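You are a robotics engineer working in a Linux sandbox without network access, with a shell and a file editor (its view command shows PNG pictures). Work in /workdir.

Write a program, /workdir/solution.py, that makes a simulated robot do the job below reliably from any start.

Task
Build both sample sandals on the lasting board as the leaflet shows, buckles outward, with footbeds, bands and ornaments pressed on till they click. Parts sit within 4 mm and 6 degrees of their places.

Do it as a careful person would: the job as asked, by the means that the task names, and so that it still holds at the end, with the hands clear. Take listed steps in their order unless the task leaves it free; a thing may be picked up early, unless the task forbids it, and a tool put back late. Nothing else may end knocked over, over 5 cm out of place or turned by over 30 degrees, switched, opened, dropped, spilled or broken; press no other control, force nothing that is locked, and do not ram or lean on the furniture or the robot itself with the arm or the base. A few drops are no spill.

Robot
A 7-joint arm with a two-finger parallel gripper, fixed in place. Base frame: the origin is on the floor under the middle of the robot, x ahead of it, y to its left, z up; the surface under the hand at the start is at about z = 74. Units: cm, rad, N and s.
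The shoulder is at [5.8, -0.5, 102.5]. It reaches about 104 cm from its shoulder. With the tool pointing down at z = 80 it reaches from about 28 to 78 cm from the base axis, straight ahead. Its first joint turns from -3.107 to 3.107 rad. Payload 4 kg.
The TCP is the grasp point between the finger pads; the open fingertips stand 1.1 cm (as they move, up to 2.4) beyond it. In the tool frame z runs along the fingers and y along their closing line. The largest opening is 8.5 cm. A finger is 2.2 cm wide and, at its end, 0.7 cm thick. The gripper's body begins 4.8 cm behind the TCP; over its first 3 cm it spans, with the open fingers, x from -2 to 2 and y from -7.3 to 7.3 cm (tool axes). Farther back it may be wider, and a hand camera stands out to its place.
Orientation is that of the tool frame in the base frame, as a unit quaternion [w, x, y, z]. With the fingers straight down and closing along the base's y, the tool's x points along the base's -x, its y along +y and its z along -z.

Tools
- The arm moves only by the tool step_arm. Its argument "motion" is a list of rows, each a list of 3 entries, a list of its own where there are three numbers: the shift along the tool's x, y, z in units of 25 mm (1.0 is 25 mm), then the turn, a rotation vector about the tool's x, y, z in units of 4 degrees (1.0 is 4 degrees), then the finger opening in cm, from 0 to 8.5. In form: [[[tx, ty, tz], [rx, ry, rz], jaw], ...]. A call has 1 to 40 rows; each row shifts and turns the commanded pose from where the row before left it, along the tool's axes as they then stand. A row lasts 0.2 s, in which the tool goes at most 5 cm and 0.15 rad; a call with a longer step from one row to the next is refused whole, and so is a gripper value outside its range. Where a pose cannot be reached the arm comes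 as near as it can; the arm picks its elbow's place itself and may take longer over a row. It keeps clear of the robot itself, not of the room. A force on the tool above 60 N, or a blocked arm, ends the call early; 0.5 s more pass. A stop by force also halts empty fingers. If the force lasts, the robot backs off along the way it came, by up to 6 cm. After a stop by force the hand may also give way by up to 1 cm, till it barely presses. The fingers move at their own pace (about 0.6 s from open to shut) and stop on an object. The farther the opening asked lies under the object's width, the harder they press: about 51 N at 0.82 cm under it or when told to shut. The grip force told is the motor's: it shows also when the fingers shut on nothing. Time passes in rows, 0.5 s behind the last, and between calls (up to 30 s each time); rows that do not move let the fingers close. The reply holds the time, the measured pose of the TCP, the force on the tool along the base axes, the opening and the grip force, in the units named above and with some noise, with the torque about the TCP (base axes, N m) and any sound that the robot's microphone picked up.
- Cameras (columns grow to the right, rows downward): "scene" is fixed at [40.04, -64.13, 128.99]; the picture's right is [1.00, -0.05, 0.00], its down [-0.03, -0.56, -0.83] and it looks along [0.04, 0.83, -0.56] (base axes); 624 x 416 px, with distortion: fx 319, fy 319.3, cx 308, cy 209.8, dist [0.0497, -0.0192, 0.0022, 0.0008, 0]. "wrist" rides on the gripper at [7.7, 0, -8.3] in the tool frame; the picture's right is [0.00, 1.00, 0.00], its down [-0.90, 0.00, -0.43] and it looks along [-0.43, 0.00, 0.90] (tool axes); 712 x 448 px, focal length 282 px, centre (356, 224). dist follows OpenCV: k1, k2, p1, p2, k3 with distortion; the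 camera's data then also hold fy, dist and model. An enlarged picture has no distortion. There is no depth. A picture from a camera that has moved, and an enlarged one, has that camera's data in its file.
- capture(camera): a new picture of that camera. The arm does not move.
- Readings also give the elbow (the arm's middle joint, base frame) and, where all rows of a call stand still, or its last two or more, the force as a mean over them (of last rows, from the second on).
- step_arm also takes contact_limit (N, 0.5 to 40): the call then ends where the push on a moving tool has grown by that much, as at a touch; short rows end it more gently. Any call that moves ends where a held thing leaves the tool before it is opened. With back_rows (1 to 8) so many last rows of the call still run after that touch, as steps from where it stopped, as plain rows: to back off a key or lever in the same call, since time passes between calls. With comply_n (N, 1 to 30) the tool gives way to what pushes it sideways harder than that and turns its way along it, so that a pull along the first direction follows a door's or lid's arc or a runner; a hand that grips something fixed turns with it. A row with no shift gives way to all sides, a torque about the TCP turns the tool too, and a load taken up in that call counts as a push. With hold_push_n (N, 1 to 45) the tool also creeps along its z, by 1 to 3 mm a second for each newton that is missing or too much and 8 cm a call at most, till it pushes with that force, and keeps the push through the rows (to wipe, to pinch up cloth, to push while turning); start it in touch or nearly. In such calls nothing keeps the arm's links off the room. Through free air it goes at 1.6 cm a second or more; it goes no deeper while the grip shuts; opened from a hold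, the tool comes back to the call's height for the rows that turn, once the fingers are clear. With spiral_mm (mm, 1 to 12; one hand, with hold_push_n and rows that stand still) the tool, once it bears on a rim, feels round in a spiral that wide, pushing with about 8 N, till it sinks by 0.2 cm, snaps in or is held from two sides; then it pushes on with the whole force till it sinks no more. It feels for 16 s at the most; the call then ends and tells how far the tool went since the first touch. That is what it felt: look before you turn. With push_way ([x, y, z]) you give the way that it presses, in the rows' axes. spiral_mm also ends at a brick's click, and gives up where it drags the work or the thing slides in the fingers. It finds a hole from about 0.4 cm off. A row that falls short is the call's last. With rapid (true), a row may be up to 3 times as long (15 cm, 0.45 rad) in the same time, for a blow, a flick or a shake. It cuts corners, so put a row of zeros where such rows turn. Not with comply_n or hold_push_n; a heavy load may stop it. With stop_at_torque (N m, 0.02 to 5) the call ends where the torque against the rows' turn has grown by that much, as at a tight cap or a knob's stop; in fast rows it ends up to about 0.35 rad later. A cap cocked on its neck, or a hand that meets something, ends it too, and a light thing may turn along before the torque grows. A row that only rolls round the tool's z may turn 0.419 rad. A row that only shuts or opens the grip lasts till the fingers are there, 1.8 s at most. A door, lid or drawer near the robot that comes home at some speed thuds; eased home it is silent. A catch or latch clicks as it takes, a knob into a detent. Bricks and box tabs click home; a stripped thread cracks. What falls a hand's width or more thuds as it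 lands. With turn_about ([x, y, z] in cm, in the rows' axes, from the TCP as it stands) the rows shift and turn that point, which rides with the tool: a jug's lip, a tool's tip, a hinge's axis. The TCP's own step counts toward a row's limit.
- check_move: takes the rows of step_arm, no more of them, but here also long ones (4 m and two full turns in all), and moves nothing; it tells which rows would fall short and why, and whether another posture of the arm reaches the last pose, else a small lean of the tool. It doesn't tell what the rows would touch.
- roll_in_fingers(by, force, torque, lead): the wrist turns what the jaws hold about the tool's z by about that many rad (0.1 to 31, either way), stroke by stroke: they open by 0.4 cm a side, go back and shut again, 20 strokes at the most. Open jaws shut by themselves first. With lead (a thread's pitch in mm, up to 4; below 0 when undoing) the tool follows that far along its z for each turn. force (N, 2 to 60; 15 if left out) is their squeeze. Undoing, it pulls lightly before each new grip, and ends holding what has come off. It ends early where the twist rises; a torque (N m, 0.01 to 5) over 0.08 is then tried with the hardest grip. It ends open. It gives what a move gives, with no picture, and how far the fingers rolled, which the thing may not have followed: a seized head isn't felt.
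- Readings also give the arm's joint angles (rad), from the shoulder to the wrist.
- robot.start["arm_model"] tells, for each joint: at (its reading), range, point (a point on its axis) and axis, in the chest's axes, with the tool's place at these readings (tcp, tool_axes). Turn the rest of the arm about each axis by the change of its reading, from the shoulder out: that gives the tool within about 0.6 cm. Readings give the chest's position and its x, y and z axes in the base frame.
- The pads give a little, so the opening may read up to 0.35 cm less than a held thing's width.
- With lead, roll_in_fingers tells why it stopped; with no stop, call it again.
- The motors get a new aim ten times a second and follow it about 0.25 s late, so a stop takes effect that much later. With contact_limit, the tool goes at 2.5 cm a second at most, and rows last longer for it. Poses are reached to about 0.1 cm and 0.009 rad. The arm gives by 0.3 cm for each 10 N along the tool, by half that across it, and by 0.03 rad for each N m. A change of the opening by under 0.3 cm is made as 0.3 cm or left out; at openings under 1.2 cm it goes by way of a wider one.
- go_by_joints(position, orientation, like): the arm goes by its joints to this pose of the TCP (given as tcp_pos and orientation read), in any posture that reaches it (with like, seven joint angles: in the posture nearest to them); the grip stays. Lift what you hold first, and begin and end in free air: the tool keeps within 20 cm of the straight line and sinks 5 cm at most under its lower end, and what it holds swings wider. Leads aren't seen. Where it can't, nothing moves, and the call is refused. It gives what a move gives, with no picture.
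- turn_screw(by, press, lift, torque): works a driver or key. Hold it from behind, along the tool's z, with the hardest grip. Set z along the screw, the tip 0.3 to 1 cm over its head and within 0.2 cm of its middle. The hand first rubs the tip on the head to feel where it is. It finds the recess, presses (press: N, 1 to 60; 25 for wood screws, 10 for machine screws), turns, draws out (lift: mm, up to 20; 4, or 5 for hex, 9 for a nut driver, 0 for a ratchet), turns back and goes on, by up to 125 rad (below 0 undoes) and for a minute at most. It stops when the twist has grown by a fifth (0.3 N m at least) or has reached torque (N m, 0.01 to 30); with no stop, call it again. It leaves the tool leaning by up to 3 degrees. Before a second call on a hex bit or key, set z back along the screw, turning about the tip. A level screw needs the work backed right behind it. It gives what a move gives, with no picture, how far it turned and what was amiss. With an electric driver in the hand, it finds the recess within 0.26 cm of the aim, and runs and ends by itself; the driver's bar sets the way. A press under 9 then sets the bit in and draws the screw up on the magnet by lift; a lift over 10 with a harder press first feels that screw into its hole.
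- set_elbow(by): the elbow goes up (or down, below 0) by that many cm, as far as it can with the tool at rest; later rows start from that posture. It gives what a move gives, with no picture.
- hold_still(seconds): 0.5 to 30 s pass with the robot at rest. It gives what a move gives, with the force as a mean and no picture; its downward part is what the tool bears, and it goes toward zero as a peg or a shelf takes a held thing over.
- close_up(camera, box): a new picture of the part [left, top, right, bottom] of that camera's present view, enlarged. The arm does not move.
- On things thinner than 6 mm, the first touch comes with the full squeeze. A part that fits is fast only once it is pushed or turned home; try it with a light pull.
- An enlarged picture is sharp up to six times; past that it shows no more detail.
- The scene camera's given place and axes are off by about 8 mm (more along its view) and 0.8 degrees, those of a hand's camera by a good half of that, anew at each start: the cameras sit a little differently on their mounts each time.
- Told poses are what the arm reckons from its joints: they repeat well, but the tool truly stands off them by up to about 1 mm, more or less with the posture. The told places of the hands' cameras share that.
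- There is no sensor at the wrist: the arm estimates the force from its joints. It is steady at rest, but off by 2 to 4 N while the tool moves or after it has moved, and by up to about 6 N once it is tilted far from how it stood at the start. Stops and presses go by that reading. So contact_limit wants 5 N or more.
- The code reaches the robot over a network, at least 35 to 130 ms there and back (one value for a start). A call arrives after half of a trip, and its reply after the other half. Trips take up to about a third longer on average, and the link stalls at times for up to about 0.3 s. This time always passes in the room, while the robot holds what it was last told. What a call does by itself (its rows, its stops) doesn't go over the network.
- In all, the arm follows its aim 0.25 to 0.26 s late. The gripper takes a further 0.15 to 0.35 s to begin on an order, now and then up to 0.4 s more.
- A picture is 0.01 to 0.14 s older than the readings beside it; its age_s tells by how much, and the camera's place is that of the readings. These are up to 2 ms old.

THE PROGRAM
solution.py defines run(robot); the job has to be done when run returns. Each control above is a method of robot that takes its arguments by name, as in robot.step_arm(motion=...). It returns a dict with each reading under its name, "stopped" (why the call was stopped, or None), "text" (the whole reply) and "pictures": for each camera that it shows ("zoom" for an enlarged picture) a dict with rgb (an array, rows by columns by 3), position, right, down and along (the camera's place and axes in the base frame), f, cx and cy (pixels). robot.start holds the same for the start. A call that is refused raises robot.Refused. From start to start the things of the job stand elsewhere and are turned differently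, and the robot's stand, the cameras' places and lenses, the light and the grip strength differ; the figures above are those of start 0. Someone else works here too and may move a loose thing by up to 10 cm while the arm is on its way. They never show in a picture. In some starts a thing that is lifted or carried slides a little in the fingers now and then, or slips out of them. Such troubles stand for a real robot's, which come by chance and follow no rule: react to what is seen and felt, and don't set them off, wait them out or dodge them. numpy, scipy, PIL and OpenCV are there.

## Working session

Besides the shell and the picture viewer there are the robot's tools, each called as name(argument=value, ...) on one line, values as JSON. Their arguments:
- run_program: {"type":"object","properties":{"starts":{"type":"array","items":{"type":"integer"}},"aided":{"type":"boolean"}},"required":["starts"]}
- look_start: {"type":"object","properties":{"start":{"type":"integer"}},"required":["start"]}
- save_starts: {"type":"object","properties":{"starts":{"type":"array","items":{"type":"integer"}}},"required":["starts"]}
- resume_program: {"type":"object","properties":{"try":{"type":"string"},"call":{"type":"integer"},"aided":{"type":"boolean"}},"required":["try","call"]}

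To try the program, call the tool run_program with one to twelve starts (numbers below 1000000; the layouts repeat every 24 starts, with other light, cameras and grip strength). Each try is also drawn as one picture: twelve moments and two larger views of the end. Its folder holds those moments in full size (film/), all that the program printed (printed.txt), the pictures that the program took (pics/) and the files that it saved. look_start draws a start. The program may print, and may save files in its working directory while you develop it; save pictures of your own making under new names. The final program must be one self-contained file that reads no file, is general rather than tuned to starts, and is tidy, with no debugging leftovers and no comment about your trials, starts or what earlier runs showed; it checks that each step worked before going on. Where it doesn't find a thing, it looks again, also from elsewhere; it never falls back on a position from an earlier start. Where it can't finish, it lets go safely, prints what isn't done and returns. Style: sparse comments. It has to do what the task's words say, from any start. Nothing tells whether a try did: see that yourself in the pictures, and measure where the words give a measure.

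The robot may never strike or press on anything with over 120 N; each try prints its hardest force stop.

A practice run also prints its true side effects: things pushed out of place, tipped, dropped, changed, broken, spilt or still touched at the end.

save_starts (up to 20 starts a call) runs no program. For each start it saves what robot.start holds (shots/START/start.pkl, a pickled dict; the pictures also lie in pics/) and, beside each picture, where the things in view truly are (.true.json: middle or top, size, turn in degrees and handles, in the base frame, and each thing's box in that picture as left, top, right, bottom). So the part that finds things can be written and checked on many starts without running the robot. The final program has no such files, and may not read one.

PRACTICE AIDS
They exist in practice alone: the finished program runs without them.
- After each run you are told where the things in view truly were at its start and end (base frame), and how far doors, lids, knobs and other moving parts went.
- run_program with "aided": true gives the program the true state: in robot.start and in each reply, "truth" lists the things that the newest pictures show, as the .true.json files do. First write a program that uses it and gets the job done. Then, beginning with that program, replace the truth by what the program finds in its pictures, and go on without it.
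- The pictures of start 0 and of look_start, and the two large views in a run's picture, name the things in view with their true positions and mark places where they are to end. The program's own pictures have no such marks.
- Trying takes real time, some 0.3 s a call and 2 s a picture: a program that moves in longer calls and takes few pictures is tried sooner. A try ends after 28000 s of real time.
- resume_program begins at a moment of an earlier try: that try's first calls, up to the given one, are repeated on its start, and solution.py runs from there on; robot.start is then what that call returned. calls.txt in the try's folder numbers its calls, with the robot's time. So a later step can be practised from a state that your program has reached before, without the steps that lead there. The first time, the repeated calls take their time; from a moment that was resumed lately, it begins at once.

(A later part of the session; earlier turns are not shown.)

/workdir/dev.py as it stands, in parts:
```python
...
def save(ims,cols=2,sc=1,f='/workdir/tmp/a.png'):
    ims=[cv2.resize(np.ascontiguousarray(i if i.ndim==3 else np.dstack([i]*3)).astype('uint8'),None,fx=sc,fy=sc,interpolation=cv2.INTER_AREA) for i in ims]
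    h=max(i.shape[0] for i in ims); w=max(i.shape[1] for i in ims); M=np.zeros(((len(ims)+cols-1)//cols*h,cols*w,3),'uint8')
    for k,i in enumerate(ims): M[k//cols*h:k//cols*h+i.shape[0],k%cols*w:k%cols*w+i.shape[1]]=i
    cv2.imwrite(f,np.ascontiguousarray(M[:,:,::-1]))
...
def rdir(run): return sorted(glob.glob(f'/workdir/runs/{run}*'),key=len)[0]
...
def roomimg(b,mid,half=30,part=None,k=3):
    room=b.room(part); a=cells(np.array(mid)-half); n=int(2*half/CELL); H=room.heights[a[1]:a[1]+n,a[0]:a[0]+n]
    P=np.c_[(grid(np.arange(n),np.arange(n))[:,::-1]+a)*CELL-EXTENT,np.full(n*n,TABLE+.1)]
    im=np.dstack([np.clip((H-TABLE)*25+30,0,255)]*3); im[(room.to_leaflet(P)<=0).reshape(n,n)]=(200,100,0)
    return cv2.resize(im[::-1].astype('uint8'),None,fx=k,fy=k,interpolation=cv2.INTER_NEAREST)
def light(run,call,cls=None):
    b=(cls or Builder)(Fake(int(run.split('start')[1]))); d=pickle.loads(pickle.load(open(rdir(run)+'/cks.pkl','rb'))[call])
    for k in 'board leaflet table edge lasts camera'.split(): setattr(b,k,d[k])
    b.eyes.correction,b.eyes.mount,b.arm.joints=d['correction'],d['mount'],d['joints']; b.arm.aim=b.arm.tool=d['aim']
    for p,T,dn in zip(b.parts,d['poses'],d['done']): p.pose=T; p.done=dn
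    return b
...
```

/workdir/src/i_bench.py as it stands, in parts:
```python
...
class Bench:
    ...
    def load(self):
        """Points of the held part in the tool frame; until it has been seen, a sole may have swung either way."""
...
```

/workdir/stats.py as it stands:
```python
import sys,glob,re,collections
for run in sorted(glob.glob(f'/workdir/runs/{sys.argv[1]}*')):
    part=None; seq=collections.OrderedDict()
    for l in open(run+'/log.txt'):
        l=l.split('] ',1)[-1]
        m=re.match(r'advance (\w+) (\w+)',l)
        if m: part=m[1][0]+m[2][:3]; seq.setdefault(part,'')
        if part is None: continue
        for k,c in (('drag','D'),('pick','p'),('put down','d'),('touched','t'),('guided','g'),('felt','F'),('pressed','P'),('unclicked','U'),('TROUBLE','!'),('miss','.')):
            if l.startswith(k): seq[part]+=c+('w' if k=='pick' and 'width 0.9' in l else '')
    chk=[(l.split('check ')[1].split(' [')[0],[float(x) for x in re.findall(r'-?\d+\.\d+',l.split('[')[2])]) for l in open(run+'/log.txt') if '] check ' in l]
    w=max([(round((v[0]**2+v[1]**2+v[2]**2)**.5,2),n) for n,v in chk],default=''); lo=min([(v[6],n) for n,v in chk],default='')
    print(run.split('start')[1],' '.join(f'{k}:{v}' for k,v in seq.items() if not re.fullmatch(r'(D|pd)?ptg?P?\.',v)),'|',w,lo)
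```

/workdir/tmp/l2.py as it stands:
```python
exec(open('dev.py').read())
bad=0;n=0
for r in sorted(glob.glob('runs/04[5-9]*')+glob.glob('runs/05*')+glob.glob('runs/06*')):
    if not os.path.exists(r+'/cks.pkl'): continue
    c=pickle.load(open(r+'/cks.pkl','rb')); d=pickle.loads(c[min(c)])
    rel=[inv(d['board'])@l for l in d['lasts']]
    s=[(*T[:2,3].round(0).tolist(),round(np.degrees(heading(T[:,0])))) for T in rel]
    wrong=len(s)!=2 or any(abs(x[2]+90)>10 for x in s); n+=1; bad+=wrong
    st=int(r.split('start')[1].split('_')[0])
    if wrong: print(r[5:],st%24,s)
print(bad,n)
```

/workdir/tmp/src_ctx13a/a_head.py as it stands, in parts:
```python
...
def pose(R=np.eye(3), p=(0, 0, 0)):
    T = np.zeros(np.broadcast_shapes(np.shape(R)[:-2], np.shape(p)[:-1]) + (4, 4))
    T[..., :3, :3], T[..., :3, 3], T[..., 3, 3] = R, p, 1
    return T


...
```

run_program(starts=[551,575,542,544,545,546,550,540,541,543,547,548])

```text
start 551: the program ran to its end; ended at 904 s after 502 calls; force stops 0; side effects: none; picture: runs/062_start551/film.png
truly, at the start (base frame, cm): left outsole middle [63.0, 0.5, 75.1], turned 92.0 degrees; left midsole middle [69.1, 45.9, 74.5], turned 98.0 degrees; right outsole middle [64.2, 34.5, 75.1], turned 88.0 degrees; right midsole middle [64.6, -9.2, 74.5], turned 91.0 degrees; left footbed middle [57.0, -27.9, 74.5], turned -10.0 degrees; toe band middle [45.7, -8.4, 75.0], turned 136.0 degrees; flower ornament middle [46.0, -0.3, 74.5], turned 44.0 degrees; buckle band middle [27.1, 47.0, 75.0], turned -5.0 degrees; instep band middle [47.1, -17.9, 75.1], turned -9.0 degrees; concho ornament middle [45.3, 5.9, 74.5], turned 113.0 degrees; right footbed middle [62.1, 64.3, 74.5], turned 14.0 degrees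; toe band middle [38.9, 45.1, 75.0], turned -180.0 degrees; flower ornament middle [45.5, 17.0, 74.5], turned 113.0 degrees; buckle band middle [29.2, -8.2, 75.0], turned -136.0 degrees; instep band middle [46.8, 42.8, 75.1], turned 175.0 degrees; concho ornament middle [45.5, 29.7, 74.5], turned 81.0 degrees
truly, at the end (base frame, cm): left outsole middle [62.1, 12.8, 76.7], turned 90.0 degrees; left midsole middle [62.1, 12.8, 76.9], turned 90.0 degrees; right outsole middle [62.2, 23.3, 76.7], turned 90.0 degrees; right midsole middle [62.2, 23.3, 76.9], turned 90.0 degrees; left footbed middle [62.1, 12.8, 78.0], turned 90.0 degrees; toe band middle [55.5, 13.1, 79.8], turned 90.0 degrees; flower ornament middle [55.5, 13.1, 81.8], turned 45.0 degrees; buckle band middle [59.3, 12.7, 80.1], turned 90.0 degrees; instep band middle [63.3, 12.7, 80.8], turned 90.0 degrees; concho ornament middle [63.3, 12.7, 83.8], turned 114.0 degrees; right footbed middle [62.2, 23.3, 78.0], turned 90.0 degrees; toe band middle [55.5, 23.1, 79.8], turned -90.0 degrees; flower ornament middle [55.5, 23.1, 81.8], turned 90.0 degrees; buckle band middle [59.4, 23.4, 80.1], turned 90.0 degrees; instep band middle [63.3, 23.4, 80.8], turned 90.0 degrees; concho ornament middle [63.3, 23.4, 83.8], turned 50.0 degrees
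left outsole: it cannot be put on as it is held
Both sandals are built.

start 575: the program ran to its end; ended at 911 s after 494 calls; force stops 0; side effects: none; picture: runs/062_start575/film.png
truly, at the start (base frame, cm): left outsole middle [63.0, 0.5, 75.1], turned 92.0 degrees; left midsole middle [69.1, 45.9, 74.5], turned 98.0 degrees; right outsole middle [64.2, 34.5, 75.1], turned 88.0 degrees; right midsole middle [64.6, -9.2, 74.5], turned 91.0 degrees; left footbed middle [57.0, -27.9, 74.5], turned -10.0 degrees; toe band middle [45.7, -8.4, 75.0], turned 136.0 degrees; flower ornament middle [46.0, -0.3, 74.5], turned 44.0 degrees; buckle band middle [27.1, 47.0, 75.0], turned -5.0 degrees; instep band middle [47.1, -17.9, 75.1], turned -9.0 degrees; concho ornament middle [45.3, 5.9, 74.5], turned 113.0 degrees; right footbed middle [62.1, 64.3, 74.5], turned 14.0 degrees; toe band middle [38.9, 45.1, 75.0], turned -180.0 degrees; flower ornament middle [45.5, 17.0, 74.5], turned 113.0 degrees; buckle band middle [29.2, -8.2, 75.0], turned -136.0 degrees; instep band middle [46.8, 42.8, 75.1], turned 175.0 degrees; concho ornament middle [45.5, 29.7, 74.5], turned 81.0 degrees
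truly, at the end (base frame, cm): left outsole middle [62.1, 12.9, 76.7], turned 90.0 degrees; left midsole middle [62.2, 12.9, 76.9], turned 90.0 degrees; right outsole middle [62.1, 23.3, 76.7], turned 90.0 degrees; right midsole middle [62.1, 23.4, 76.9], turned 90.0 degrees; left footbed middle [62.1, 12.9, 78.0], turned 90.0 degrees; toe band middle [55.5, 13.1, 79.8], turned 90.0 degrees; flower ornament middle [55.5, 13.1, 81.8], turned 45.0 degrees; buckle band middle [59.4, 12.7, 80.1], turned 90.0 degrees; instep band middle [63.3, 12.7, 80.8], turned 90.0 degrees; concho ornament middle [63.3, 12.7, 83.8], turned 147.0 degrees; right footbed middle [62.1, 23.3, 78.0], turned 90.0 degrees; toe band middle [55.5, 23.2, 79.8], turned -90.0 degrees; flower ornament middle [55.5, 23.2, 81.8], turned 90.0 degrees; buckle band middle [59.4, 23.5, 80.1], turned 90.0 degrees; instep band middle [63.3, 23.5, 80.8], turned 90.0 degrees; concho ornament middle [63.3, 23.5, 83.8], turned 93.0 degrees
right midsole: the arm stopped in row 5: the held thing left the tool; the commanded pose is now the measured one
Both sandals are built.

start 542: the program ran to its end; ended at 937 s after 513 calls; force stops 0; side effects: none; picture: runs/062_start542/film.png
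truly, at the start (base frame, cm): left outsole middle [68.0, -4.4, 75.1], turned 93.0 degrees; left midsole middle [70.4, 41.8, 74.5], turned 92.0 degrees; right outsole middle [72.5, 31.4, 75.1], turned 88.0 degrees; right midsole middle [71.0, -17.2, 74.5], turned 91.0 degrees; left footbed middle [78.9, -34.2, 74.5], turned -125.0 degrees; toe band middle [46.3, -11.4, 75.0], turned -11.0 degrees; flower ornament middle [54.7, 39.0, 74.5], turned 175.0 degrees; buckle band middle [54.6, 29.8, 75.0], turned 98.0 degrees; instep band middle [61.9, -32.2, 75.1], turned -87.0 degrees; concho ornament middle [49.7, 1.3, 74.5], turned 14.0 degrees; right footbed middle [72.6, 58.0, 74.5], turned -134.0 degrees; toe band middle [55.0, 51.3, 75.0], turned -166.0 degrees; flower ornament middle [51.0, 12.1, 74.5], turned 108.0 degrees; buckle band middle [54.8, -16.0, 75.0], turned -10.0 degrees; instep band middle [42.6, 49.1, 75.1], turned -90.0 degrees; concho ornament middle [49.8, 20.0, 74.5], turned 84.0 degrees
truly, at the end (base frame, cm): left outsole middle [67.1, 7.7, 76.7], turned 90.0 degrees; left midsole middle [67.2, 7.6, 76.9], turned 90.0 degrees; right outsole middle [67.1, 18.2, 76.7], turned 90.0 degrees; right midsole middle [67.1, 18.2, 76.9], turned 89.0 degrees; left footbed middle [67.1, 7.7, 78.0], turned 90.0 degrees; toe band middle [60.5, 7.9, 79.8], turned 90.0 degrees; flower ornament middle [60.5, 7.9, 81.8], turned 135.0 degrees; buckle band middle [64.4, 7.5, 80.1], turned 91.0 degrees; instep band middle [68.3, 7.6, 80.8], turned 90.0 degrees; concho ornament middle [68.3, 7.6, 83.8], turned 58.0 degrees; right footbed middle [67.1, 18.2, 78.0], turned 89.0 degrees; toe band middle [60.4, 18.0, 79.8], turned 89.0 degrees; flower ornament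 middle [60.4, 18.0, 81.8], turned 89.0 degrees; buckle band middle [64.3, 18.4, 80.1], turned 90.0 degrees; instep band middle [68.3, 18.4, 80.8], turned 90.0 degrees; concho ornament middle [68.3, 18.4, 83.8], turned 38.0 degrees
left midsole: the arm stopped on its way: the held thing left the tool; the commanded pose is now the measured one
right instep band: the arm stopped in row 5: the held thing left the tool; the commanded pose is now the measured one
Both sandals are built.

start 544: the program ran to its end; ended at 1049 s after 571 calls; force stops 0; side effects: none; picture: runs/062_start544/film.png
truly, at the start (base frame, cm): left outsole middle [65.0, 10.6, 75.1], turned 97.0 degrees; left midsole middle [65.1, 61.4, 74.5], turned 92.0 degrees; right outsole middle [69.5, 45.9, 75.1], turned -87.0 degrees; right midsole middle [63.8, -0.7, 74.5], turned 85.0 degrees; left footbed middle [65.9, -19.1, 74.5], turned 180.0 degrees; toe band middle [37.4, 3.2, 75.0], turned 165.0 degrees; flower ornament middle [48.5, 51.8, 74.5], turned -35.0 degrees; buckle band middle [41.3, 61.5, 75.0], turned 39.0 degrees; instep band middle [54.2, -14.5, 75.1], turned 99.0 degrees; concho ornament middle [50.0, 8.5, 74.5], turned -176.0 degrees; right footbed middle [52.4, 73.9, 74.5], turned 81.0 degrees; toe band middle [50.6, 42.8, 75.0], turned 158.0 degrees; flower ornament middle [47.1, 2.3, 74.5], turned 38.0 degrees; buckle band middle [46.2, -7.5, 75.0], turned -104.0 degrees; instep band middle [28.3, 65.6, 75.1], turned -167.0 degrees; concho ornament middle [55.2, 47.4, 74.5], turned -21.0 degrees
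truly, at the end (base frame, cm): left outsole middle [62.2, 22.7, 76.7], turned 90.0 degrees; left midsole middle [62.1, 22.7, 76.9], turned 90.0 degrees; right outsole middle [62.1, 33.3, 76.7], turned 89.0 degrees; right midsole middle [62.2, 33.3, 76.9], turned 89.0 degrees; left footbed middle [62.2, 22.7, 78.0], turned 91.0 degrees; toe band middle [55.5, 22.9, 79.8], turned 90.0 degrees; flower ornament middle [55.5, 22.9, 81.8], turned -45.0 degrees; buckle band middle [59.4, 22.5, 80.1], turned 90.0 degrees; instep band middle [63.3, 22.6, 80.8], turned -89.0 degrees; concho ornament middle [63.3, 22.6, 83.8], turned 169.0 degrees; right footbed middle [62.1, 33.3, 78.0], turned 89.0 degrees; toe band middle [55.5, 33.2, 79.8], turned 89.0 degrees; flower ornament middle [55.5, 33.2, 81.8], turned -1.0 degrees; buckle band middle [59.4, 33.5, 80.1], turned 89.0 degrees; instep band middle [63.3, 33.4, 80.8], turned 89.0 degrees; concho ornament middle [63.3, 33.4, 83.8], turned -37.0 degrees
right outsole: the fingers missed it
Both sandals are built.

start 545: the program ran to its end; ended at 1298 s after 667 calls; force stops 0; side effects: none; picture: runs/062_start545/film.png
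truly, at the start (base frame, cm): left outsole middle [71.3, 5.5, 75.1], turned 91.0 degrees; left midsole middle [70.2, 50.5, 74.5], turned 92.0 degrees; right outsole middle [72.5, 40.3, 75.1], turned -90.0 degrees; right midsole middle [67.9, -5.0, 74.5], turned 85.0 degrees; left footbed middle [66.1, -23.2, 74.5], turned 18.0 degrees; toe band middle [51.7, -1.5, 75.0], turned -148.0 degrees; flower ornament middle [50.1, 31.5, 74.5], turned 119.0 degrees; buckle band middle [35.0, 51.0, 75.0], turned 61.0 degrees; instep band middle [53.8, -22.6, 75.1], turned 60.0 degrees; concho ornament middle [57.0, 5.3, 74.5], turned -144.0 degrees; right footbed middle [64.3, 65.5, 74.5], turned 101.0 degrees; toe band middle [55.7, 42.4, 75.0], turned -175.0 degrees; flower ornament middle [50.9, 24.4, 74.5], turned 106.0 degrees; buckle band middle [42.1, -3.8, 75.0], turned -23.0 degrees; instep band middle [36.4, 66.9, 75.1], turned 23.0 degrees; concho ornament middle [51.8, 52.3, 74.5], turned 140.0 degrees
truly, at the end (base frame, cm): left outsole middle [67.1, 17.8, 76.7], turned 90.0 degrees; left midsole middle [67.1, 17.9, 76.9], turned 90.0 degrees; right outsole middle [67.0, 28.3, 76.7], turned 90.0 degrees; right midsole middle [67.0, 28.3, 76.9], turned 90.0 degrees; left footbed middle [67.1, 17.8, 78.0], turned 90.0 degrees; toe band middle [60.5, 18.1, 79.8], turned 90.0 degrees; flower ornament middle [60.5, 18.1, 81.8], turned 90.0 degrees; buckle band middle [64.4, 17.7, 80.1], turned 90.0 degrees; instep band middle [68.3, 17.7, 80.8], turned -90.0 degrees; concho ornament middle [68.3, 17.7, 83.8], turned -170.0 degrees; right footbed middle [67.0, 28.3, 78.0], turned 90.0 degrees; toe band middle [60.4, 28.1, 79.8], turned 90.0 degrees; flower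 ornament middle [60.4, 28.1, 81.8], turned 90.0 degrees; buckle band middle [64.2, 28.4, 80.1], turned 90.0 degrees; instep band middle [68.2, 28.4, 80.8], turned 90.0 degrees; concho ornament middle [68.2, 28.4, 83.8], turned 108.0 degrees
right outsole: something lies where it was to be put down
right outsole: something lies where it was to be put down
right outsole: the fingers missed it
right outsole: something lies where it was to be put down
Both sandals are built.

start 546: the program ran to its end; ended at 946 s after 493 calls; force stops 0; side effects: none; picture: runs/062_start546/film.png
truly, at the start (base frame, cm): left outsole middle [73.9, 10.7, 75.1], turned 95.0 degrees; left midsole middle [72.8, 55.7, 74.5], turned 91.0 degrees; right outsole middle [73.6, 46.5, 75.1], turned 90.0 degrees; right midsole middle [72.8, 0.4, 74.5], turned 87.0 degrees; left footbed middle [71.5, -21.6, 74.5], turned -45.0 degrees; toe band middle [55.5, 16.6, 76.0], turned 90.0 degrees; flower ornament middle [54.8, 29.2, 74.5], turned 0.0 degrees; buckle band middle [41.6, 60.1, 75.0], turned -43.0 degrees; instep band middle [48.8, 1.8, 75.1], turned 68.0 degrees; concho ornament middle [57.4, -14.7, 74.5], turned -124.0 degrees; right footbed middle [64.3, 69.7, 74.5], turned -72.0 degrees; toe band middle [56.8, 56.4, 75.0], turned 117.0 degrees; flower ornament middle [55.0, 25.0, 74.5], turned 92.0 degrees; buckle band middle [69.9, -7.8, 75.0], turned -172.0 degrees; instep band middle [56.8, 47.8, 75.1], turned -3.0 degrees; concho ornament middle [55.6, 42.4, 74.5], turned -176.0 degrees
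truly, at the end (base frame, cm): left outsole middle [72.1, 22.7, 76.7], turned 90.0 degrees; left midsole middle [72.1, 22.7, 76.9], turned 90.0 degrees; right outsole middle [72.0, 33.3, 76.7], turned 90.0 degrees; right midsole middle [71.9, 33.4, 76.9], turned 90.0 degrees; left footbed middle [72.1, 22.7, 78.0], turned 90.0 degrees; toe band middle [65.5, 22.9, 79.8], turned 90.0 degrees; flower ornament middle [65.5, 22.9, 81.8], turned -135.0 degrees; buckle band middle [69.4, 22.5, 80.1], turned 90.0 degrees; instep band middle [73.3, 22.5, 80.8], turned 90.0 degrees; concho ornament middle [73.3, 22.5, 83.8], turned -50.0 degrees; right footbed middle [72.0, 33.3, 78.0], turned 90.0 degrees; toe band middle [65.3, 33.1, 79.8], turned 90.0 degrees; flower ornament middle [65.3, 33.1, 81.8], turned 90.0 degrees; buckle band middle [69.2, 33.5, 80.1], turned 90.0 degrees; instep band middle [73.1, 33.5, 80.8], turned -90.0 degrees; concho ornament middle [73.1, 33.5, 83.8], turned 153.0 degrees
Both sandals are built.

start 550: the program ran to its end; ended at 859 s after 486 calls; force stops 0; side effects: none; picture: runs/062_start550/film.png
truly, at the start (base frame, cm): left outsole middle [71.0, 14.6, 75.1], turned 94.0 degrees; left midsole middle [74.6, 60.9, 74.5], turned 83.0 degrees; right outsole middle [68.5, 49.9, 75.1], turned 87.0 degrees; right midsole middle [66.9, 4.3, 74.5], turned 87.0 degrees; left footbed middle [73.2, -13.2, 74.5], turned 24.0 degrees; toe band middle [48.9, 6.8, 75.0], turned -119.0 degrees; flower ornament middle [51.3, 15.6, 74.5], turned -14.0 degrees; buckle band middle [51.5, 65.1, 75.0], turned -74.0 degrees; instep band middle [53.9, -15.1, 75.1], turned 146.0 degrees; concho ornament middle [51.4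, 22.1, 74.5], turned 92.0 degrees; right footbed middle [61.6, 74.8, 74.5], turned 92.0 degrees; toe band middle [34.5, 66.8, 75.0], turned 39.0 degrees; flower ornament middle [50.3, 26.6, 74.5], turned 70.0 degrees; buckle band middle [53.7, -6.5, 75.0], turned 12.0 degrees; instep band middle [52.2, 48.8, 75.1], turned 105.0 degrees; concho ornament middle [50.4, 57.3, 74.5], turned 17.0 degrees
truly, at the end (base frame, cm): left outsole middle [67.1, 27.9, 76.7], turned 90.0 degrees; left midsole middle [67.1, 27.9, 76.9], turned 90.0 degrees; right outsole middle [67.1, 38.4, 76.7], turned 90.0 degrees; right midsole middle [67.1, 38.4, 76.9], turned 90.0 degrees; left footbed middle [67.1, 27.9, 78.0], turned 90.0 degrees; toe band middle [60.5, 28.0, 79.8], turned 90.0 degrees; flower ornament middle [60.5, 28.0, 81.8], turned -44.0 degrees; buckle band middle [64.4, 27.7, 80.1], turned 90.0 degrees; instep band middle [68.3, 27.7, 80.8], turned 90.0 degrees; concho ornament middle [68.3, 27.7, 83.8], turned 127.0 degrees; right footbed middle [67.1, 38.4, 78.0], turned 90.0 degrees; toe band middle [60.5, 38.2, 79.8], turned 90.0 degrees; flower ornament middle [60.5, 38.2, 81.8], turned 44.0 degrees; buckle band middle [64.3, 38.5, 80.1], turned 90.0 degrees; instep band middle [68.3, 38.5, 80.8], turned 90.0 degrees; concho ornament middle [68.3, 38.5, 83.8], turned 6.0 degrees
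Both sandals are built.

start 540: the program ran to its end; ended at 887 s after 484 calls; force stops 0; side effects: none; picture: runs/062_start540/film.png
truly, at the start (base frame, cm): left outsole middle [61.8, 6.6, 75.1], turned 91.0 degrees; left midsole middle [62.5, 51.5, 74.5], turned 89.0 degrees; right outsole middle [64.5, 40.7, 75.1], turned 85.0 degrees; right midsole middle [63.8, -3.8, 74.5], turned 85.0 degrees; left footbed middle [66.3, -22.1, 74.5], turned -118.0 degrees; toe band middle [47.5, 6.3, 76.0], turned 89.0 degrees; flower ornament middle [45.1, 26.0, 74.5], turned 103.0 degrees; buckle band middle [44.9, 55.4, 75.0], turned -60.0 degrees; instep band middle [46.5, -3.6, 75.1], turned -142.0 degrees; concho ornament middle [46.9, 39.6, 74.5], turned -87.0 degrees; right footbed middle [64.5, 61.9, 74.5], turned 87.0 degrees; toe band middle [46.1, 47.2, 75.0], turned -4.0 degrees; flower ornament middle [45.2, 13.7, 74.5], turned 53.0 degrees; buckle band middle [38.9, -3.3, 75.0], turned -90.0 degrees; instep band middle [58.9, 74.2, 75.1], turned 10.0 degrees; concho ornament middle [46.2, 34.9, 74.5], turned 77.0 degrees
truly, at the end (base frame, cm): left outsole middle [62.1, 17.8, 76.7], turned 89.0 degrees; left midsole middle [62.1, 17.8, 76.9], turned 89.0 degrees; right outsole middle [62.1, 28.3, 76.7], turned 90.0 degrees; right midsole middle [62.1, 28.3, 76.9], turned 90.0 degrees; left footbed middle [62.1, 17.8, 78.0], turned 89.0 degrees; toe band middle [55.5, 18.1, 79.8], turned 90.0 degrees; flower ornament middle [55.5, 18.1, 81.8], turned 89.0 degrees; buckle band middle [59.3, 17.7, 80.1], turned 90.0 degrees; instep band middle [63.3, 17.6, 80.8], turned 89.0 degrees; concho ornament middle [63.3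, 17.6, 83.8], turned -134.0 degrees; right footbed middle [62.1, 28.3, 78.0], turned 90.0 degrees; toe band middle [55.5, 28.1, 79.8], turned 90.0 degrees; flower ornament middle [55.5, 28.1, 81.8], turned 45.0 degrees; buckle band middle [59.4, 28.5, 80.1], turned 90.0 degrees; instep band middle [63.3, 28.5, 80.8], turned 90.0 degrees; concho ornament middle [63.3, 28.5, 83.8], turned 77.0 degrees
right midsole: the fingers came down on something
Both sandals are built.

start 541: the program ran to its end; ended at 1010 s after 543 calls; force stops 0; side effects: none; picture: runs/062_start541/film.png
truly, at the start (base frame, cm): left outsole middle [69.3, -4.6, 75.1], turned 95.0 degrees; left midsole middle [67.5, 41.5, 74.5], turned 89.0 degrees; right outsole middle [68.5, 31.3, 75.1], turned 94.0 degrees; right midsole middle [72.8, -15.5, 74.5], turned -95.0 degrees; left footbed middle [78.6, -32.2, 74.5], turned -124.0 degrees; toe band middle [42.2, -14.2, 75.0], turned 117.0 degrees; flower ornament middle [50.8, 8.6, 74.5], turned -109.0 degrees; buckle band middle [39.0, 50.8, 75.0], turned -176.0 degrees; instep band middle [58.4, -38.0, 75.1], turned 31.0 degrees; concho ornament middle [52.2, -11.6, 74.5], turned -20.0 degrees; right footbed middle [67.9, 58.9, 74.5], turned -157.0 degrees; toe band middle [41.0, 39.2, 75.0], turned -51.0 degrees; flower ornament middle [52.3, -3.3, 74.5], turned 6.0 degrees; buckle band middle [54.7, -25.9, 75.0], turned -124.0 degrees; instep band middle [51.8, 43.3, 75.1], turned 131.0 degrees; concho ornament middle [52.1, 30.1, 74.5], turned 84.0 degrees
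truly, at the end (base frame, cm): left outsole middle [67.2, 7.8, 76.7], turned 90.0 degrees; left midsole middle [67.2, 7.8, 76.9], turned 90.0 degrees; right outsole middle [67.2, 18.3, 76.7], turned 90.0 degrees; right midsole middle [67.2, 18.4, 76.9], turned 89.0 degrees; left footbed middle [67.2, 7.8, 78.0], turned 90.0 degrees; toe band middle [60.5, 8.1, 79.8], turned 90.0 degrees; flower ornament middle [60.5, 8.1, 81.8], turned -135.0 degrees; buckle band middle [64.4, 7.7, 80.1], turned 90.0 degrees; instep band middle [68.3, 7.7, 80.8], turned 90.0 degrees; concho ornament middle [68.3, 7.7, 83.8], turned 29.0 degrees; right footbed middle [67.2, 18.3, 78.0], turned 90.0 degrees; toe band middle [60.5, 18.1, 79.8], turned 90.0 degrees; flower ornament middle [60.5, 18.1, 81.8], turned 0.0 degrees; buckle band middle [64.4, 18.5, 80.1], turned 90.0 degrees; instep band middle [68.3, 18.5, 80.8], turned 90.0 degrees; concho ornament middle [68.3, 18.5, 83.8], turned 58.0 degrees
Both sandals are built.

start 543: the program ran to its end; ended at 958 s after 499 calls; force stops 0; side effects: none; picture: runs/062_start543/film.png
truly, at the start (base frame, cm): left outsole middle [73.0, 0.6, 75.1], turned 90.0 degrees; left midsole middle [75.3, 44.8, 74.5], turned 87.0 degrees; right outsole middle [68.2, 34.2, 75.1], turned 88.0 degrees; right midsole middle [68.7, -10.0, 74.5], turned 88.0 degrees; left footbed middle [71.8, -23.4, 74.5], turned -95.0 degrees; toe band middle [52.2, -9.0, 75.0], turned -156.0 degrees; flower ornament middle [49.7, 26.4, 74.5], turned -11.0 degrees; buckle band middle [57.0, 48.1, 75.0], turned 63.0 degrees; instep band middle [55.0, -22.5, 75.1], turned 62.0 degrees; concho ornament middle [56.4, 0.6,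 74.5], turned 124.0 degrees; right footbed middle [44.4, 64.3, 74.5], turned -113.0 degrees; toe band middle [53.2, 36.4, 75.0], turned 42.0 degrees; flower ornament middle [49.5, 12.1, 74.5], turned 76.0 degrees; buckle band middle [42.7, -9.1, 75.0], turned -165.0 degrees; instep band middle [67.1, 60.4, 75.1], turned 118.0 degrees; concho ornament middle [50.9, 43.4, 74.5], turned -123.0 degrees
truly, at the end (base frame, cm): left outsole middle [67.1, 12.7, 76.7], turned 90.0 degrees; left midsole middle [67.2, 12.7, 76.9], turned 90.0 degrees; right outsole middle [67.1, 23.4, 76.7], turned 90.0 degrees; right midsole middle [67.1, 23.4, 76.9], turned 90.0 degrees; left footbed middle [67.1, 12.7, 78.0], turned 90.0 degrees; toe band middle [60.5, 12.9, 79.8], turned -89.0 degrees; flower ornament middle [60.5, 12.9, 81.8], turned -44.0 degrees; buckle band middle [64.4, 12.5, 80.1], turned 91.0 degrees; instep band middle [68.3, 12.5, 80.8], turned -90.0 degrees; concho ornament middle [68.3, 12.5, 83.8], turned 113.0 degrees; right footbed middle [67.1, 23.4, 78.0], turned 90.0 degrees; toe band middle [60.5, 23.2, 79.8], turned 90.0 degrees; flower ornament middle [60.5, 23.2, 81.8], turned 89.0 degrees; buckle band middle [64.3, 23.5, 80.1], turned 90.0 degrees; instep band middle [68.3, 23.5, 80.8], turned 90.0 degrees; concho ornament middle [68.3, 23.5, 83.8], turned -164.0 degrees
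Both sandals are built.

start 547: the program ran to its end; ended at 848 s after 454 calls; force stops 0; side effects: none; picture: runs/062_start547/film.png
truly, at the start (base frame, cm): left outsole middle [64.9, 5.7, 75.1], turned 97.0 degrees; left midsole middle [63.9, 51.6, 74.5], turned 90.0 degrees; right outsole middle [65.3, 40.4, 75.1], turned 83.0 degrees; right midsole middle [62.5, -5.5, 74.5], turned 89.0 degrees; left footbed middle [64.0, -15.0, 74.5], turned 89.0 degrees; toe band middle [47.8, 3.5, 76.0], turned 102.0 degrees; flower ornament middle [45.6, 30.5, 74.5], turned -170.0 degrees; buckle band middle [43.8, 54.4, 75.0], turned 103.0 degrees; instep band middle [50.1, -24.9, 75.1], turned 144.0 degrees; concho ornament middle [45.2, 13.6, 74.5], turned 31.0 degrees; right footbed middle [60.1, 68.2, 74.5], turned 35.0 degrees; toe band middle [47.2, 39.6, 75.0], turned -109.0 degrees; flower ornament middle [35.6, -3.6, 74.5], turned 32.0 degrees; buckle band middle [48.8, -6.0, 75.0], turned 93.0 degrees; instep band middle [35.4, 65.4, 75.1], turned -132.0 degrees; concho ornament middle [31.4, 51.6, 74.5], turned 60.0 degrees
truly, at the end (base frame, cm): left outsole middle [62.2, 17.8, 76.7], turned 90.0 degrees; left midsole middle [62.1, 17.7, 76.9], turned 90.0 degrees; right outsole middle [62.1, 28.3, 76.7], turned 90.0 degrees; right midsole middle [62.1, 28.3, 76.9], turned 90.0 degrees; left footbed middle [62.2, 17.8, 78.0], turned 90.0 degrees; toe band middle [55.5, 18.0, 79.8], turned 90.0 degrees; flower ornament middle [55.5, 18.0, 81.8], turned -180.0 degrees; buckle band middle [59.4, 17.7, 80.1], turned 90.0 degrees; instep band middle [63.3, 17.6, 80.8], turned 90.0 degrees; concho ornament middle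 [63.3, 17.6, 83.8], turned 1.0 degrees; right footbed middle [62.1, 28.3, 78.0], turned 90.0 degrees; toe band middle [55.4, 28.1, 79.8], turned -90.0 degrees; flower ornament middle [55.4, 28.1, 81.8], turned 45.0 degrees; buckle band middle [59.3, 28.5, 80.1], turned 90.0 degrees; instep band middle [63.3, 28.5, 80.8], turned 90.0 degrees; concho ornament middle [63.3, 28.5, 83.8], turned 45.0 degrees
right toe band: the arm stopped on its way: the held thing left the tool; the commanded pose is now the measured one
Both sandals are built.

start 548: the program ran to its end; ended at 996 s after 535 calls; force stops 0; side effects: none; picture: runs/062_start548/film.png
truly, at the start (base frame, cm): left outsole middle [66.3, 9.6, 75.1], turned 94.0 degrees; left midsole middle [62.4, 56.9, 74.5], turned 91.0 degrees; right outsole middle [63.6, 46.5, 75.1], turned 87.0 degrees; right midsole middle [62.9, -2.0, 74.5], turned 92.0 degrees; left footbed middle [73.2, -16.8, 74.5], turned 121.0 degrees; toe band middle [37.8, 0.2, 75.0], turned -25.0 degrees; flower ornament middle [47.0, 0.6, 74.5], turned 171.0 degrees; buckle band middle [38.4, 70.1, 75.0], turned -179.0 degrees; instep band middle [56.9, -11.2, 75.1], turned -165.0 degrees; concho ornament middle [50.1, 11.1, 74.5], turned -101.0 degrees; right footbed middle [63.0, 66.8, 74.5], turned 86.0 degrees; toe band middle [35.6, 57.8, 75.0], turned -11.0 degrees; flower ornament middle [47.9, 55.6, 74.5], turned -107.0 degrees; buckle band middle [50.2, -20.3, 75.0], turned 31.0 degrees; instep band middle [53.2, 77.8, 75.1], turned 126.0 degrees; concho ornament middle [47.1, 43.3, 74.5], turned -128.0 degrees
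truly, at the end (base frame, cm): left outsole middle [62.0, 22.7, 76.7], turned 90.0 degrees; left midsole middle [61.9, 22.7, 76.9], turned 91.0 degrees; right outsole middle [62.1, 33.2, 76.7], turned 90.0 degrees; right midsole middle [62.1, 33.3, 76.9], turned 90.0 degrees; left footbed middle [62.0, 22.7, 78.0], turned 91.0 degrees; toe band middle [55.4, 22.9, 79.8], turned 90.0 degrees; flower ornament middle [55.4, 22.9, 81.8], turned 136.0 degrees; buckle band middle [59.2, 22.6, 80.1], turned 90.0 degrees; instep band middle [63.2, 22.6, 80.8], turned 90.0 degrees; concho ornament middle [63.2, 22.6, 83.8], turned -117.0 degrees; right footbed middle [62.1, 33.2, 78.0], turned 90.0 degrees; toe band middle [55.5, 33.0, 79.8], turned 90.0 degrees; flower ornament middle [55.5, 33.0, 81.8], turned -135.0 degrees; buckle band middle [59.4, 33.4, 80.1], turned 90.0 degrees; instep band middle [63.3, 33.4, 80.8], turned 90.0 degrees; concho ornament middle [63.3, 33.4, 83.8], turned -153.0 degrees
Both sandals are built.
```

```bash
cd /workdir && python3 stats.py 062; python3 tmp/l2.py; grep -n -E "TROUBLE|put down|pick|advance|in hand|drag" runs/062_start545/log.txt | sed -n 1,70p | cut -c1-200
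```

```text
540 rmid:p!pt. lfoo:ptgFP. rins:pwdptP. rbuc:pwdptP. | (0.23, 'left toe band') (0.78, 'left buckle band')
541 rmid:ptgFt. lfoo:DDptP. ltoe:pwdptP. | (0.41, 'right buckle band') (0.79, 'right buckle band')
542 lmid:p!ptg. lfoo:DDptP. rins:p!ptP. | (0.22, 'left toe band') (0.75, 'left buckle band')
543  | (0.26, 'left toe band') (0.78, 'left buckle band')
544 rout:p!pdpt. lmid:DDpt. rfoo:DptP.. | (0.37, 'left buckle band') (0.66, 'left buckle band')
545 rout:pd!pd!p!pd!pdpt.. | (0.28, 'right buckle band') (0.74, 'right buckle band')
546 lmid:DDpt. | (0.26, 'left buckle band') (0.73, 'left buckle band')
547 rins:pdpttP. rtoe:pdp!ptP. | (0.19, 'right buckle band') (0.82, 'right buckle band')
548 rfoo:DDptP. | (0.21, 'right buckle band') (0.78, 'right buckle band')
550 rfoo:DDptP. | (0.27, 'left instep band') (0.8, 'left instep band')
551 lout:p!pt. rbuc:pwdptP. | (0.2, 'left buckle band') (0.67, 'left buckle band')
575 rmid:p!pt. rbuc:pwdptP. | (0.23, 'right toe band') (0.8, 'left buckle band')
046_start58 10 []
053_start306 18 []
053_start335 23 []
053_start358 22 []
057_start518 14 [(-23.0, -43.0, -88), (-34.0, -45.0, 79)]
057_start527 23 [(-34.0, -44.0, 79), (-23.0, -43.0, 86)]
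060_start1000 16 [(-33.0, -44.0, 79), (-24.0, -43.0, -94)]
060_start1007 23 [(-33.0, -43.0, 86), (-23.0, -43.0, 86)]
062_start548 20 [(-33.0, -43.0, -89), (-23.0, -44.0, 96)]
9 76
60:[46] advance left outsole (71.17,5.43,74.00 y90.7 t0.0) direct 0.96 here 0.48 final 0.48
61:[46] pick [ 2.6  -0.18  2.19] width 5.59 lean 0.0
75:[57] in hand 12 [0.07 -0.00 -0.30 | -0.4 -1.3 0.0] 0.8
79:[59] in hand 12 [-0.03 -0.02 0.06 | -0.1 0.8 0.2] 0.8
93:[67] advance right outsole (72.65,40.42,74.00 y-90.0 t0.0) direct inf here 0.6 final 0.52
94:[67] pick [2.62 0.16 2.39] width 5.59 lean -14.0
103:[74] put down (62.00,6.00,74.00 y-105.0 t0.0)
107:[77] in hand 12 [0.08 0.05 -0.18 | -0.4 -0.1 0.1] 0.78
111:[80] TROUBLE something lies where it was to be put down
157:[117] advance right outsole (72.68,40.50,73.99 y-90.1 t1.2) direct inf here 0.64 final 0.52
158:[117] pick [2.62 0.16 2.39] width 5.59 lean -14.0
167:[124] put down (62.00,6.00,74.00 y-105.0 t0.0)
171:[127] in hand 12 [-0.12 0.03 -0.24 | -0.8 0.3 0.3] 0.78
175:[130] TROUBLE something lies where it was to be put down
212:[158] advance right outsole (72.70,40.60,74.12 y-90.6 t2.2) direct inf here 0.75 final 0.66
213:[158] pick [2.62 0.16 2.39] width 5.59 lean 14.0
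222:[165] TROUBLE the fingers missed it
243:[179] advance right outsole (80.72,39.78,74.08 y-91.9 t0.3) direct inf here 1.18 final 0.72
244:[179] pick [2.94 0.15 2.46] width 5.59 lean -28.0
253:[186] put down (48.00,54.00,74.00 y45.0 t0.0)
260:[190] in hand 12 [-0.14 0.06 -0.05 | -0.2 -0.0 0.1] 0.79
264:[193] TROUBLE something lies where it was to be put down
308:[221] advance right outsole (80.76,39.83,74.17 y-92.4 t0.3) direct inf here 1.24 final 0.86
309:[221] pick [2.94 0.15 2.46] width 5.59 lean 28.0
318:[228] put down (78.00,4.00,74.00 y-105.0 t0.0)
322:[231] in hand 0 [0.00 0.01 -0.16 | -0.1 -0.0 -0.0] 0.92
330:[237] advance right outsole (78.00,4.00,74.00 y-105.0 t0.0) direct 2.09 here 0.88 final 0.86
331:[237] pick [2.6  0.18 2.19] width 5.59 lean 0.0
344:[247] in hand 0 [0.14 0.04 -0.20 | -0.0 0.2 0.2] 0.91
348:[249] in hand 0 [0.03 0.01 -0.02 | 0.0 -0.0 -0.0] 0.88
377:[267] advance left midsole (70.12,50.46,74.00 y92.1 t0.0) direct 1.81 here 0.78 final 0.13
378:[267] pick [-5.31  0.    2.  ] width 7.42 lean 21.0
391:[277] in hand 0 [0.09 -0.00 -0.03 | -0.1 -0.1 0.2] 0.95
395:[279] in hand 0 [0.00 -0.00 0.00 | 0.0 -0.1 -0.0] 0.96
408:[286] advance right midsole (68.01,-4.99,74.00 y84.4 t0.0) direct 0.3 here 0.13 final 0.17
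409:[286] pick [2.6  0.18 2.19] width 5.59 lean -0.0
422:[296] in hand 0 [0.02 0.02 -0.05 | -0.0 0.0 -0.1] 0.95
426:[298] in hand 0 [0.00 0.00 -0.01 | 0.0 0.0 0.0] 0.95
439:[305] advance left footbed (66.18,-23.28,74.00 y17.5 t0.0) direct 0.26 here 0.13 final 0.13
440:[305] pick [ 2.6  -0.18  2.19] width 5.59 lean 0.0
453:[315] in hand 0 [0.19 0.02 -0.11 | 0.1 -0.2 0.1] 0.98
457:[317] in hand 0 [-0.00 0.00 -0.01 | 0.0 0.1 0.0] 0.97
478:[331] advance right footbed (64.33,65.55,74.00 y100.5 t0.0) direct 3.05 here 1.26 final 0.17
479:[331] drag (57.34,64.35,77.70 y-38.6 t159.0) [-13.2  -4.8   0. ]
495:[344] advance right footbed (51.18,60.49,74.00 y100.7 t0.0) direct 0.93 here 0.4 final 0.17
496:[344] pick [2.52 0.2  2.45] width 5.59 lean 21.0
509:[354] in hand 0 [0.05 0.01 -0.09 | 0.2 -0.1 -0.1] 0.96
513:[356] in hand 0 [0.02 0.01 0.01 | 0.0 -0.3 0.1] 0.94
532:[368] advance left instep band (51.23,-21.08,75.10 y-120.7 t90.0) direct inf here 0.0 final 0.0
533:[368] pick [1.51 0.   2.95] width 4.7 lean -32.0
542:[375] put down (60.00,-14.00,74.00 y180.0 t0.0)
545:[377] in hand 0 [0.01 0.02 -0.02 | -0.3 0.0 -0.4] 0.95
552:[382] advance left instep band (60.00,-14.00,74.00 y180.0 t0.0) direct 0.0 here 0.0 final 0.0
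553:[382] pick [-0.01  0.    3.09] width 4.7 lean 2.0
568:[394] in hand 0 [-0.05 0.04 -0.01 | 0.1 0.2 0.2] 0.91
589:[407] advance right instep band (35.30,69.65,75.10 y-157.6 t90.0) direct 2.09 here 0.08 final 0.0
590:[407] pick [1.35 0.   3.23] width 4.7 lean 48.0
604:[418] in hand 0 [-0.03 0.03 0.01 | -0.0 0.1 0.4] 0.98
623:[429] advance left buckle band (33.05,52.10,75.00 y-119.4 t90.0) direct inf here 0.24 final 0.0
624:[429] pick [1.45 0.   0.51] width 5.77 lean -28.0
635:[437] put down (45.86,52.93,75.00 y60.0 t90.0)
640:[441] in hand 0 [-0.03 0.04 0.03 | 0.0 0.1 0.2] 0.96
648:[446] advance left buckle band (45.86,52.93,75.00 y60.0 t90.0) direct 2.25 here 0.0 final 0.0
649:[446] pick [1.41 0.   2.98] width 5.77 lean -40.0
665:[458] in hand 0 [0.10 0.02 -0.03 | -0.4 0.1 -0.3] 0.88
685:[469] advance right buckle band (43.04,-1.74,75.00 y-23.6 t90.0) direct inf here 0.12 final 0.0
686:[469] pick [-1.3   0.    1.73] width 5.77 lean -8.0
698:[478] put down (60.00,-9.86,75.00 y-0.0 t90.0)
701:[480] in hand 0 [0.03 0.04 -0.05 | 0.2 0.1 0.4] 0.91
709:[485] advance right buckle band (60.00,-9.86,75.00 y-0.0 t90.0) direct 2.17 here 0.0 final 0.0
```

```bash
cd /workdir && sed -n 1,58p runs/062_start545/log.txt | grep -v swing | cut -c1-160; sed -n 100,125p runs/062_start545/log.txt | cut -c1-220; cat > tmp/q1.py <<'EOF'
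exec(open('dev.py').read())
c=pickle.load(open(rdir('062_start545')+'/cks.pkl','rb')); print(sorted(c)[:8])
b=light('062_start545',sorted(c)[1])
for p in b.parts: print(p.name, None if p.pose is None else p.pose[:3,3].round(1))
part=b.parts[1]; print(part.name,len(part.points), part.points.min(0), part.points.max(0))
save([roomimg(b,[60,20],45,part,2)],1)
EOF
python3 tmp/q1.py
```

```text
[1]     step_arm 2  [25.88, 40.44, 109.98] F [-0.9, -0.1, -0.6] gap 8.53 0.0  joints allow a turn about the tool's z of: [5.061, -1.047]
[3] view 0
[5] view 1
[5] leaflet (45.74,22.61,74.00 y90.1 t0.0) 0.99
[7] view 2
[9] view 3
[11] view 4
[13] view 5
[15] view 6
[17] view 7
[17] leaflet (46.09,23.26,74.00 y89.7 t0.0) 0.77
[19] view 8
[21] view 9
[21] identify left instep band (51.23,-21.08,75.10 y-120.7 t90.0) 1.0
[23] view 10
[25] view 11
[25] identify left toe band (52.76,-3.16,75.00 y31.2 t90.0) 0.93
[27] view 12
[27] identify right buckle band (43.04,-1.74,75.00 y-23.6 t90.0) 0.97
[29] view 13
[29] identify left concho (57.04,5.31,74.00 y90.8 t0.0) 0.99
[31] view 14
[31] identify right flower (50.96,24.44,74.00 y106.1 t0.0) 1.0
[33] view 15
[33] identify left flower (50.15,31.48,74.00 y118.8 t0.0) 1.0
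[35] view 16
[35] identify right toe band (55.85,40.43,75.00 y4.4 t90.0) 0.93
[37] view 17
[37] identify right concho (51.80,52.31,74.00 y90.6 t0.0) 0.9
[39] view 18
[39] identify left buckle band (33.10,52.09,75.00 y-119.4 t90.0) 0.91
[42] view 19
[44] view 20
[46] view 21
[46] identify right instep band (35.30,69.65,75.10 y-157.6 t90.0) 0.93
[72]     step_arm 14 {'contact_limit': 6} [69.98, 40.24, 76.37] F [-0.8, 0.2, -0.5] gap 7.04 0.2  joints allow a turn about the tool's z of: [5.76, -0.698]
[73]     step_arm 3  [69.97, 40.27, 76.53] F [-1.8, -0.2, 2.3] gap 4.92 14.9  mean force: [-0.94, -0.11, 1.08] joints allow a turn about the tool's z of: [5.76, -0.698]
[74]     step_arm 5  [69.88, 40.22, 82.87] F [1.0, -0.3, -3.3] gap 4.92 13.9  joints allow a turn about the tool's z of: [5.76, -0.698]
[74] put down (62.00,6.00,74.00 y-105.0 t0.0)
[74]     swing [0.61, 1.17, -0.04, 0.6, 0.2, 1.19, 2.42] -> [0.18, 0.53, 0.0, 1.74, 0.21, 0.55, 2.49] [61.3, 6.9, 89.6]
[75]     swing [0.15, 0.53, -0.05, 1.73, 0.26, 0.55, 2.45] -> [0.18, 0.65, 0.0, 1.74, 0.21, 0.55, 2.49] [59.4, 6.5, 83.0]
[77] view 27
[77] in hand 12 [0.08 0.05 -0.18 | -0.4 -0.1 0.1] 0.78
[78]     step_arm 2  [59.48, 6.43, 79.3] F [0.0, 1.6, -1.3] gap 4.88 13.6  joints allow a turn about the tool's z of: [6.283, -1.222]
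[79]     step_arm 7 {'contact_limit': 6} [59.52, 6.5, 77.48] F [-0.1, 1.6, -0.9] gap 4.88 13.7 stopped in row 7: the force on the tool changed by as much as was asked; the commanded pose now lies on the row's line, as fa
[80]     step_arm 2 {'contact_limit': 6} [59.54, 6.5, 77.48] F [-0.1, 1.4, -0.5] gap 4.88 13.6 stopped in row 2: the force on the tool changed by as much as was asked; the commanded pose now lies on the row's line, as fa
[80] TROUBLE something lies where it was to be put down
[81]     step_arm 2  [59.55, 6.43, 80.55] F [-1.2, 1.6, -1.9] gap 4.88 14.1  joints allow a turn about the tool's z of: [6.283, -1.222]
[81] CHECKPOINT right outsole
[81]     swing [0.17, 0.7, -0.02, 1.74, 0.28, 0.5, 2.43] -> [0.26, 0.61, 0.0, 1.7, 0.2, 0.62, 2.51] [58.9, 10.5, 85.6]
[82]     swing [0.26, 0.61, 0.01, 1.7, 0.18, 0.63, 2.52] -> [0.62, 1.19, 0.0, 0.63, 0.16, 1.13, 2.43] [70.0, 40.2, 80.4]
[84]     step_arm 14 {'contact_limit': 6} [70.05, 40.27, 76.54] F [-1.1, 0.1, 1.0] gap 4.92 14.4  joints allow a turn about the tool's z of: [5.76, -0.698]
[85]     step_arm 3  [70.02, 40.22, 76.33] F [0.2, -0.1, -0.9] gap 7.04 0.0  mean force: [-0.03, 0.04, -0.29] joints allow a turn about the tool's z of: [5.76, -0.698]
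[86]     step_arm 4  [69.96, 40.26, 82.83] F [-0.9, 1.0, -1.9] gap 7.04 0.0  joints allow a turn about the tool's z of: [5.76, -0.698]
[87]     step_arm 3  [70.03, 40.23, 82.85] F [-0.9, 1.5, -0.6] gap 8.53 0.1  mean force: [-0.68, 1.2, -0.71] joints allow a turn about the tool's z of: [5.76, -0.698]
[87]     swing [0.62, 1.17, -0.01, 0.59, 0.17, 1.19, 2.43] -> [0.52, 0.97, 0.0, 0.34, -0.09, 1.5, 0.25] [69.8, 39.9, 105.4]
[89] view 28
[89]     swing [0.52, 0.98, 0.03, 0.31, -0.12, 1.52, 0.26] -> [0.28, 0.77, 0.0, 0.39, -0.17, 1.67, 0.47] [69.6, 23.3, 115.9]
[91] view 29
[91] board [-0.12 0.10 0.00 | -0.0 0.0 0.1] 1.0
[91]     swing [0.27, 0.78, -0.02, 0.38, -0.16, 1.68, 0.46] -> [-0.02, 0.53, -0.0, 1.51, -0.0, 1.1, 1.33] [55.3, -1.2, 93.7]
[46, 67, 81, 104, 131, 153, 166, 179]
left outsole [67.  17.8 75.7]
right outsole [72.7 40.4 74. ]
left midsole [70.1 50.5 74. ]
right midsole [68.  -5.1 74. ]
left footbed [ 66.2 -23.3  74. ]
right footbed [64.3 65.5 74. ]
left instep band [ 51.2 -21.1  75.1]
right instep band [35.3 69.7 75.1]
left buckle band [33.1 52.1 75. ]
right buckle band [43.  -1.7 75. ]
left toe band [52.8 -3.2 75. ]
right toe band [55.9 40.4 75. ]
left concho [57.   5.3 74. ]
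right concho [51.8 52.3 74. ]
left flower [50.1 31.5 74. ]
right flower [51.  24.4 74. ]
right outsole 145 [-10.99  -3.69   0.  ] [11.    3.78  2.2 ]
```

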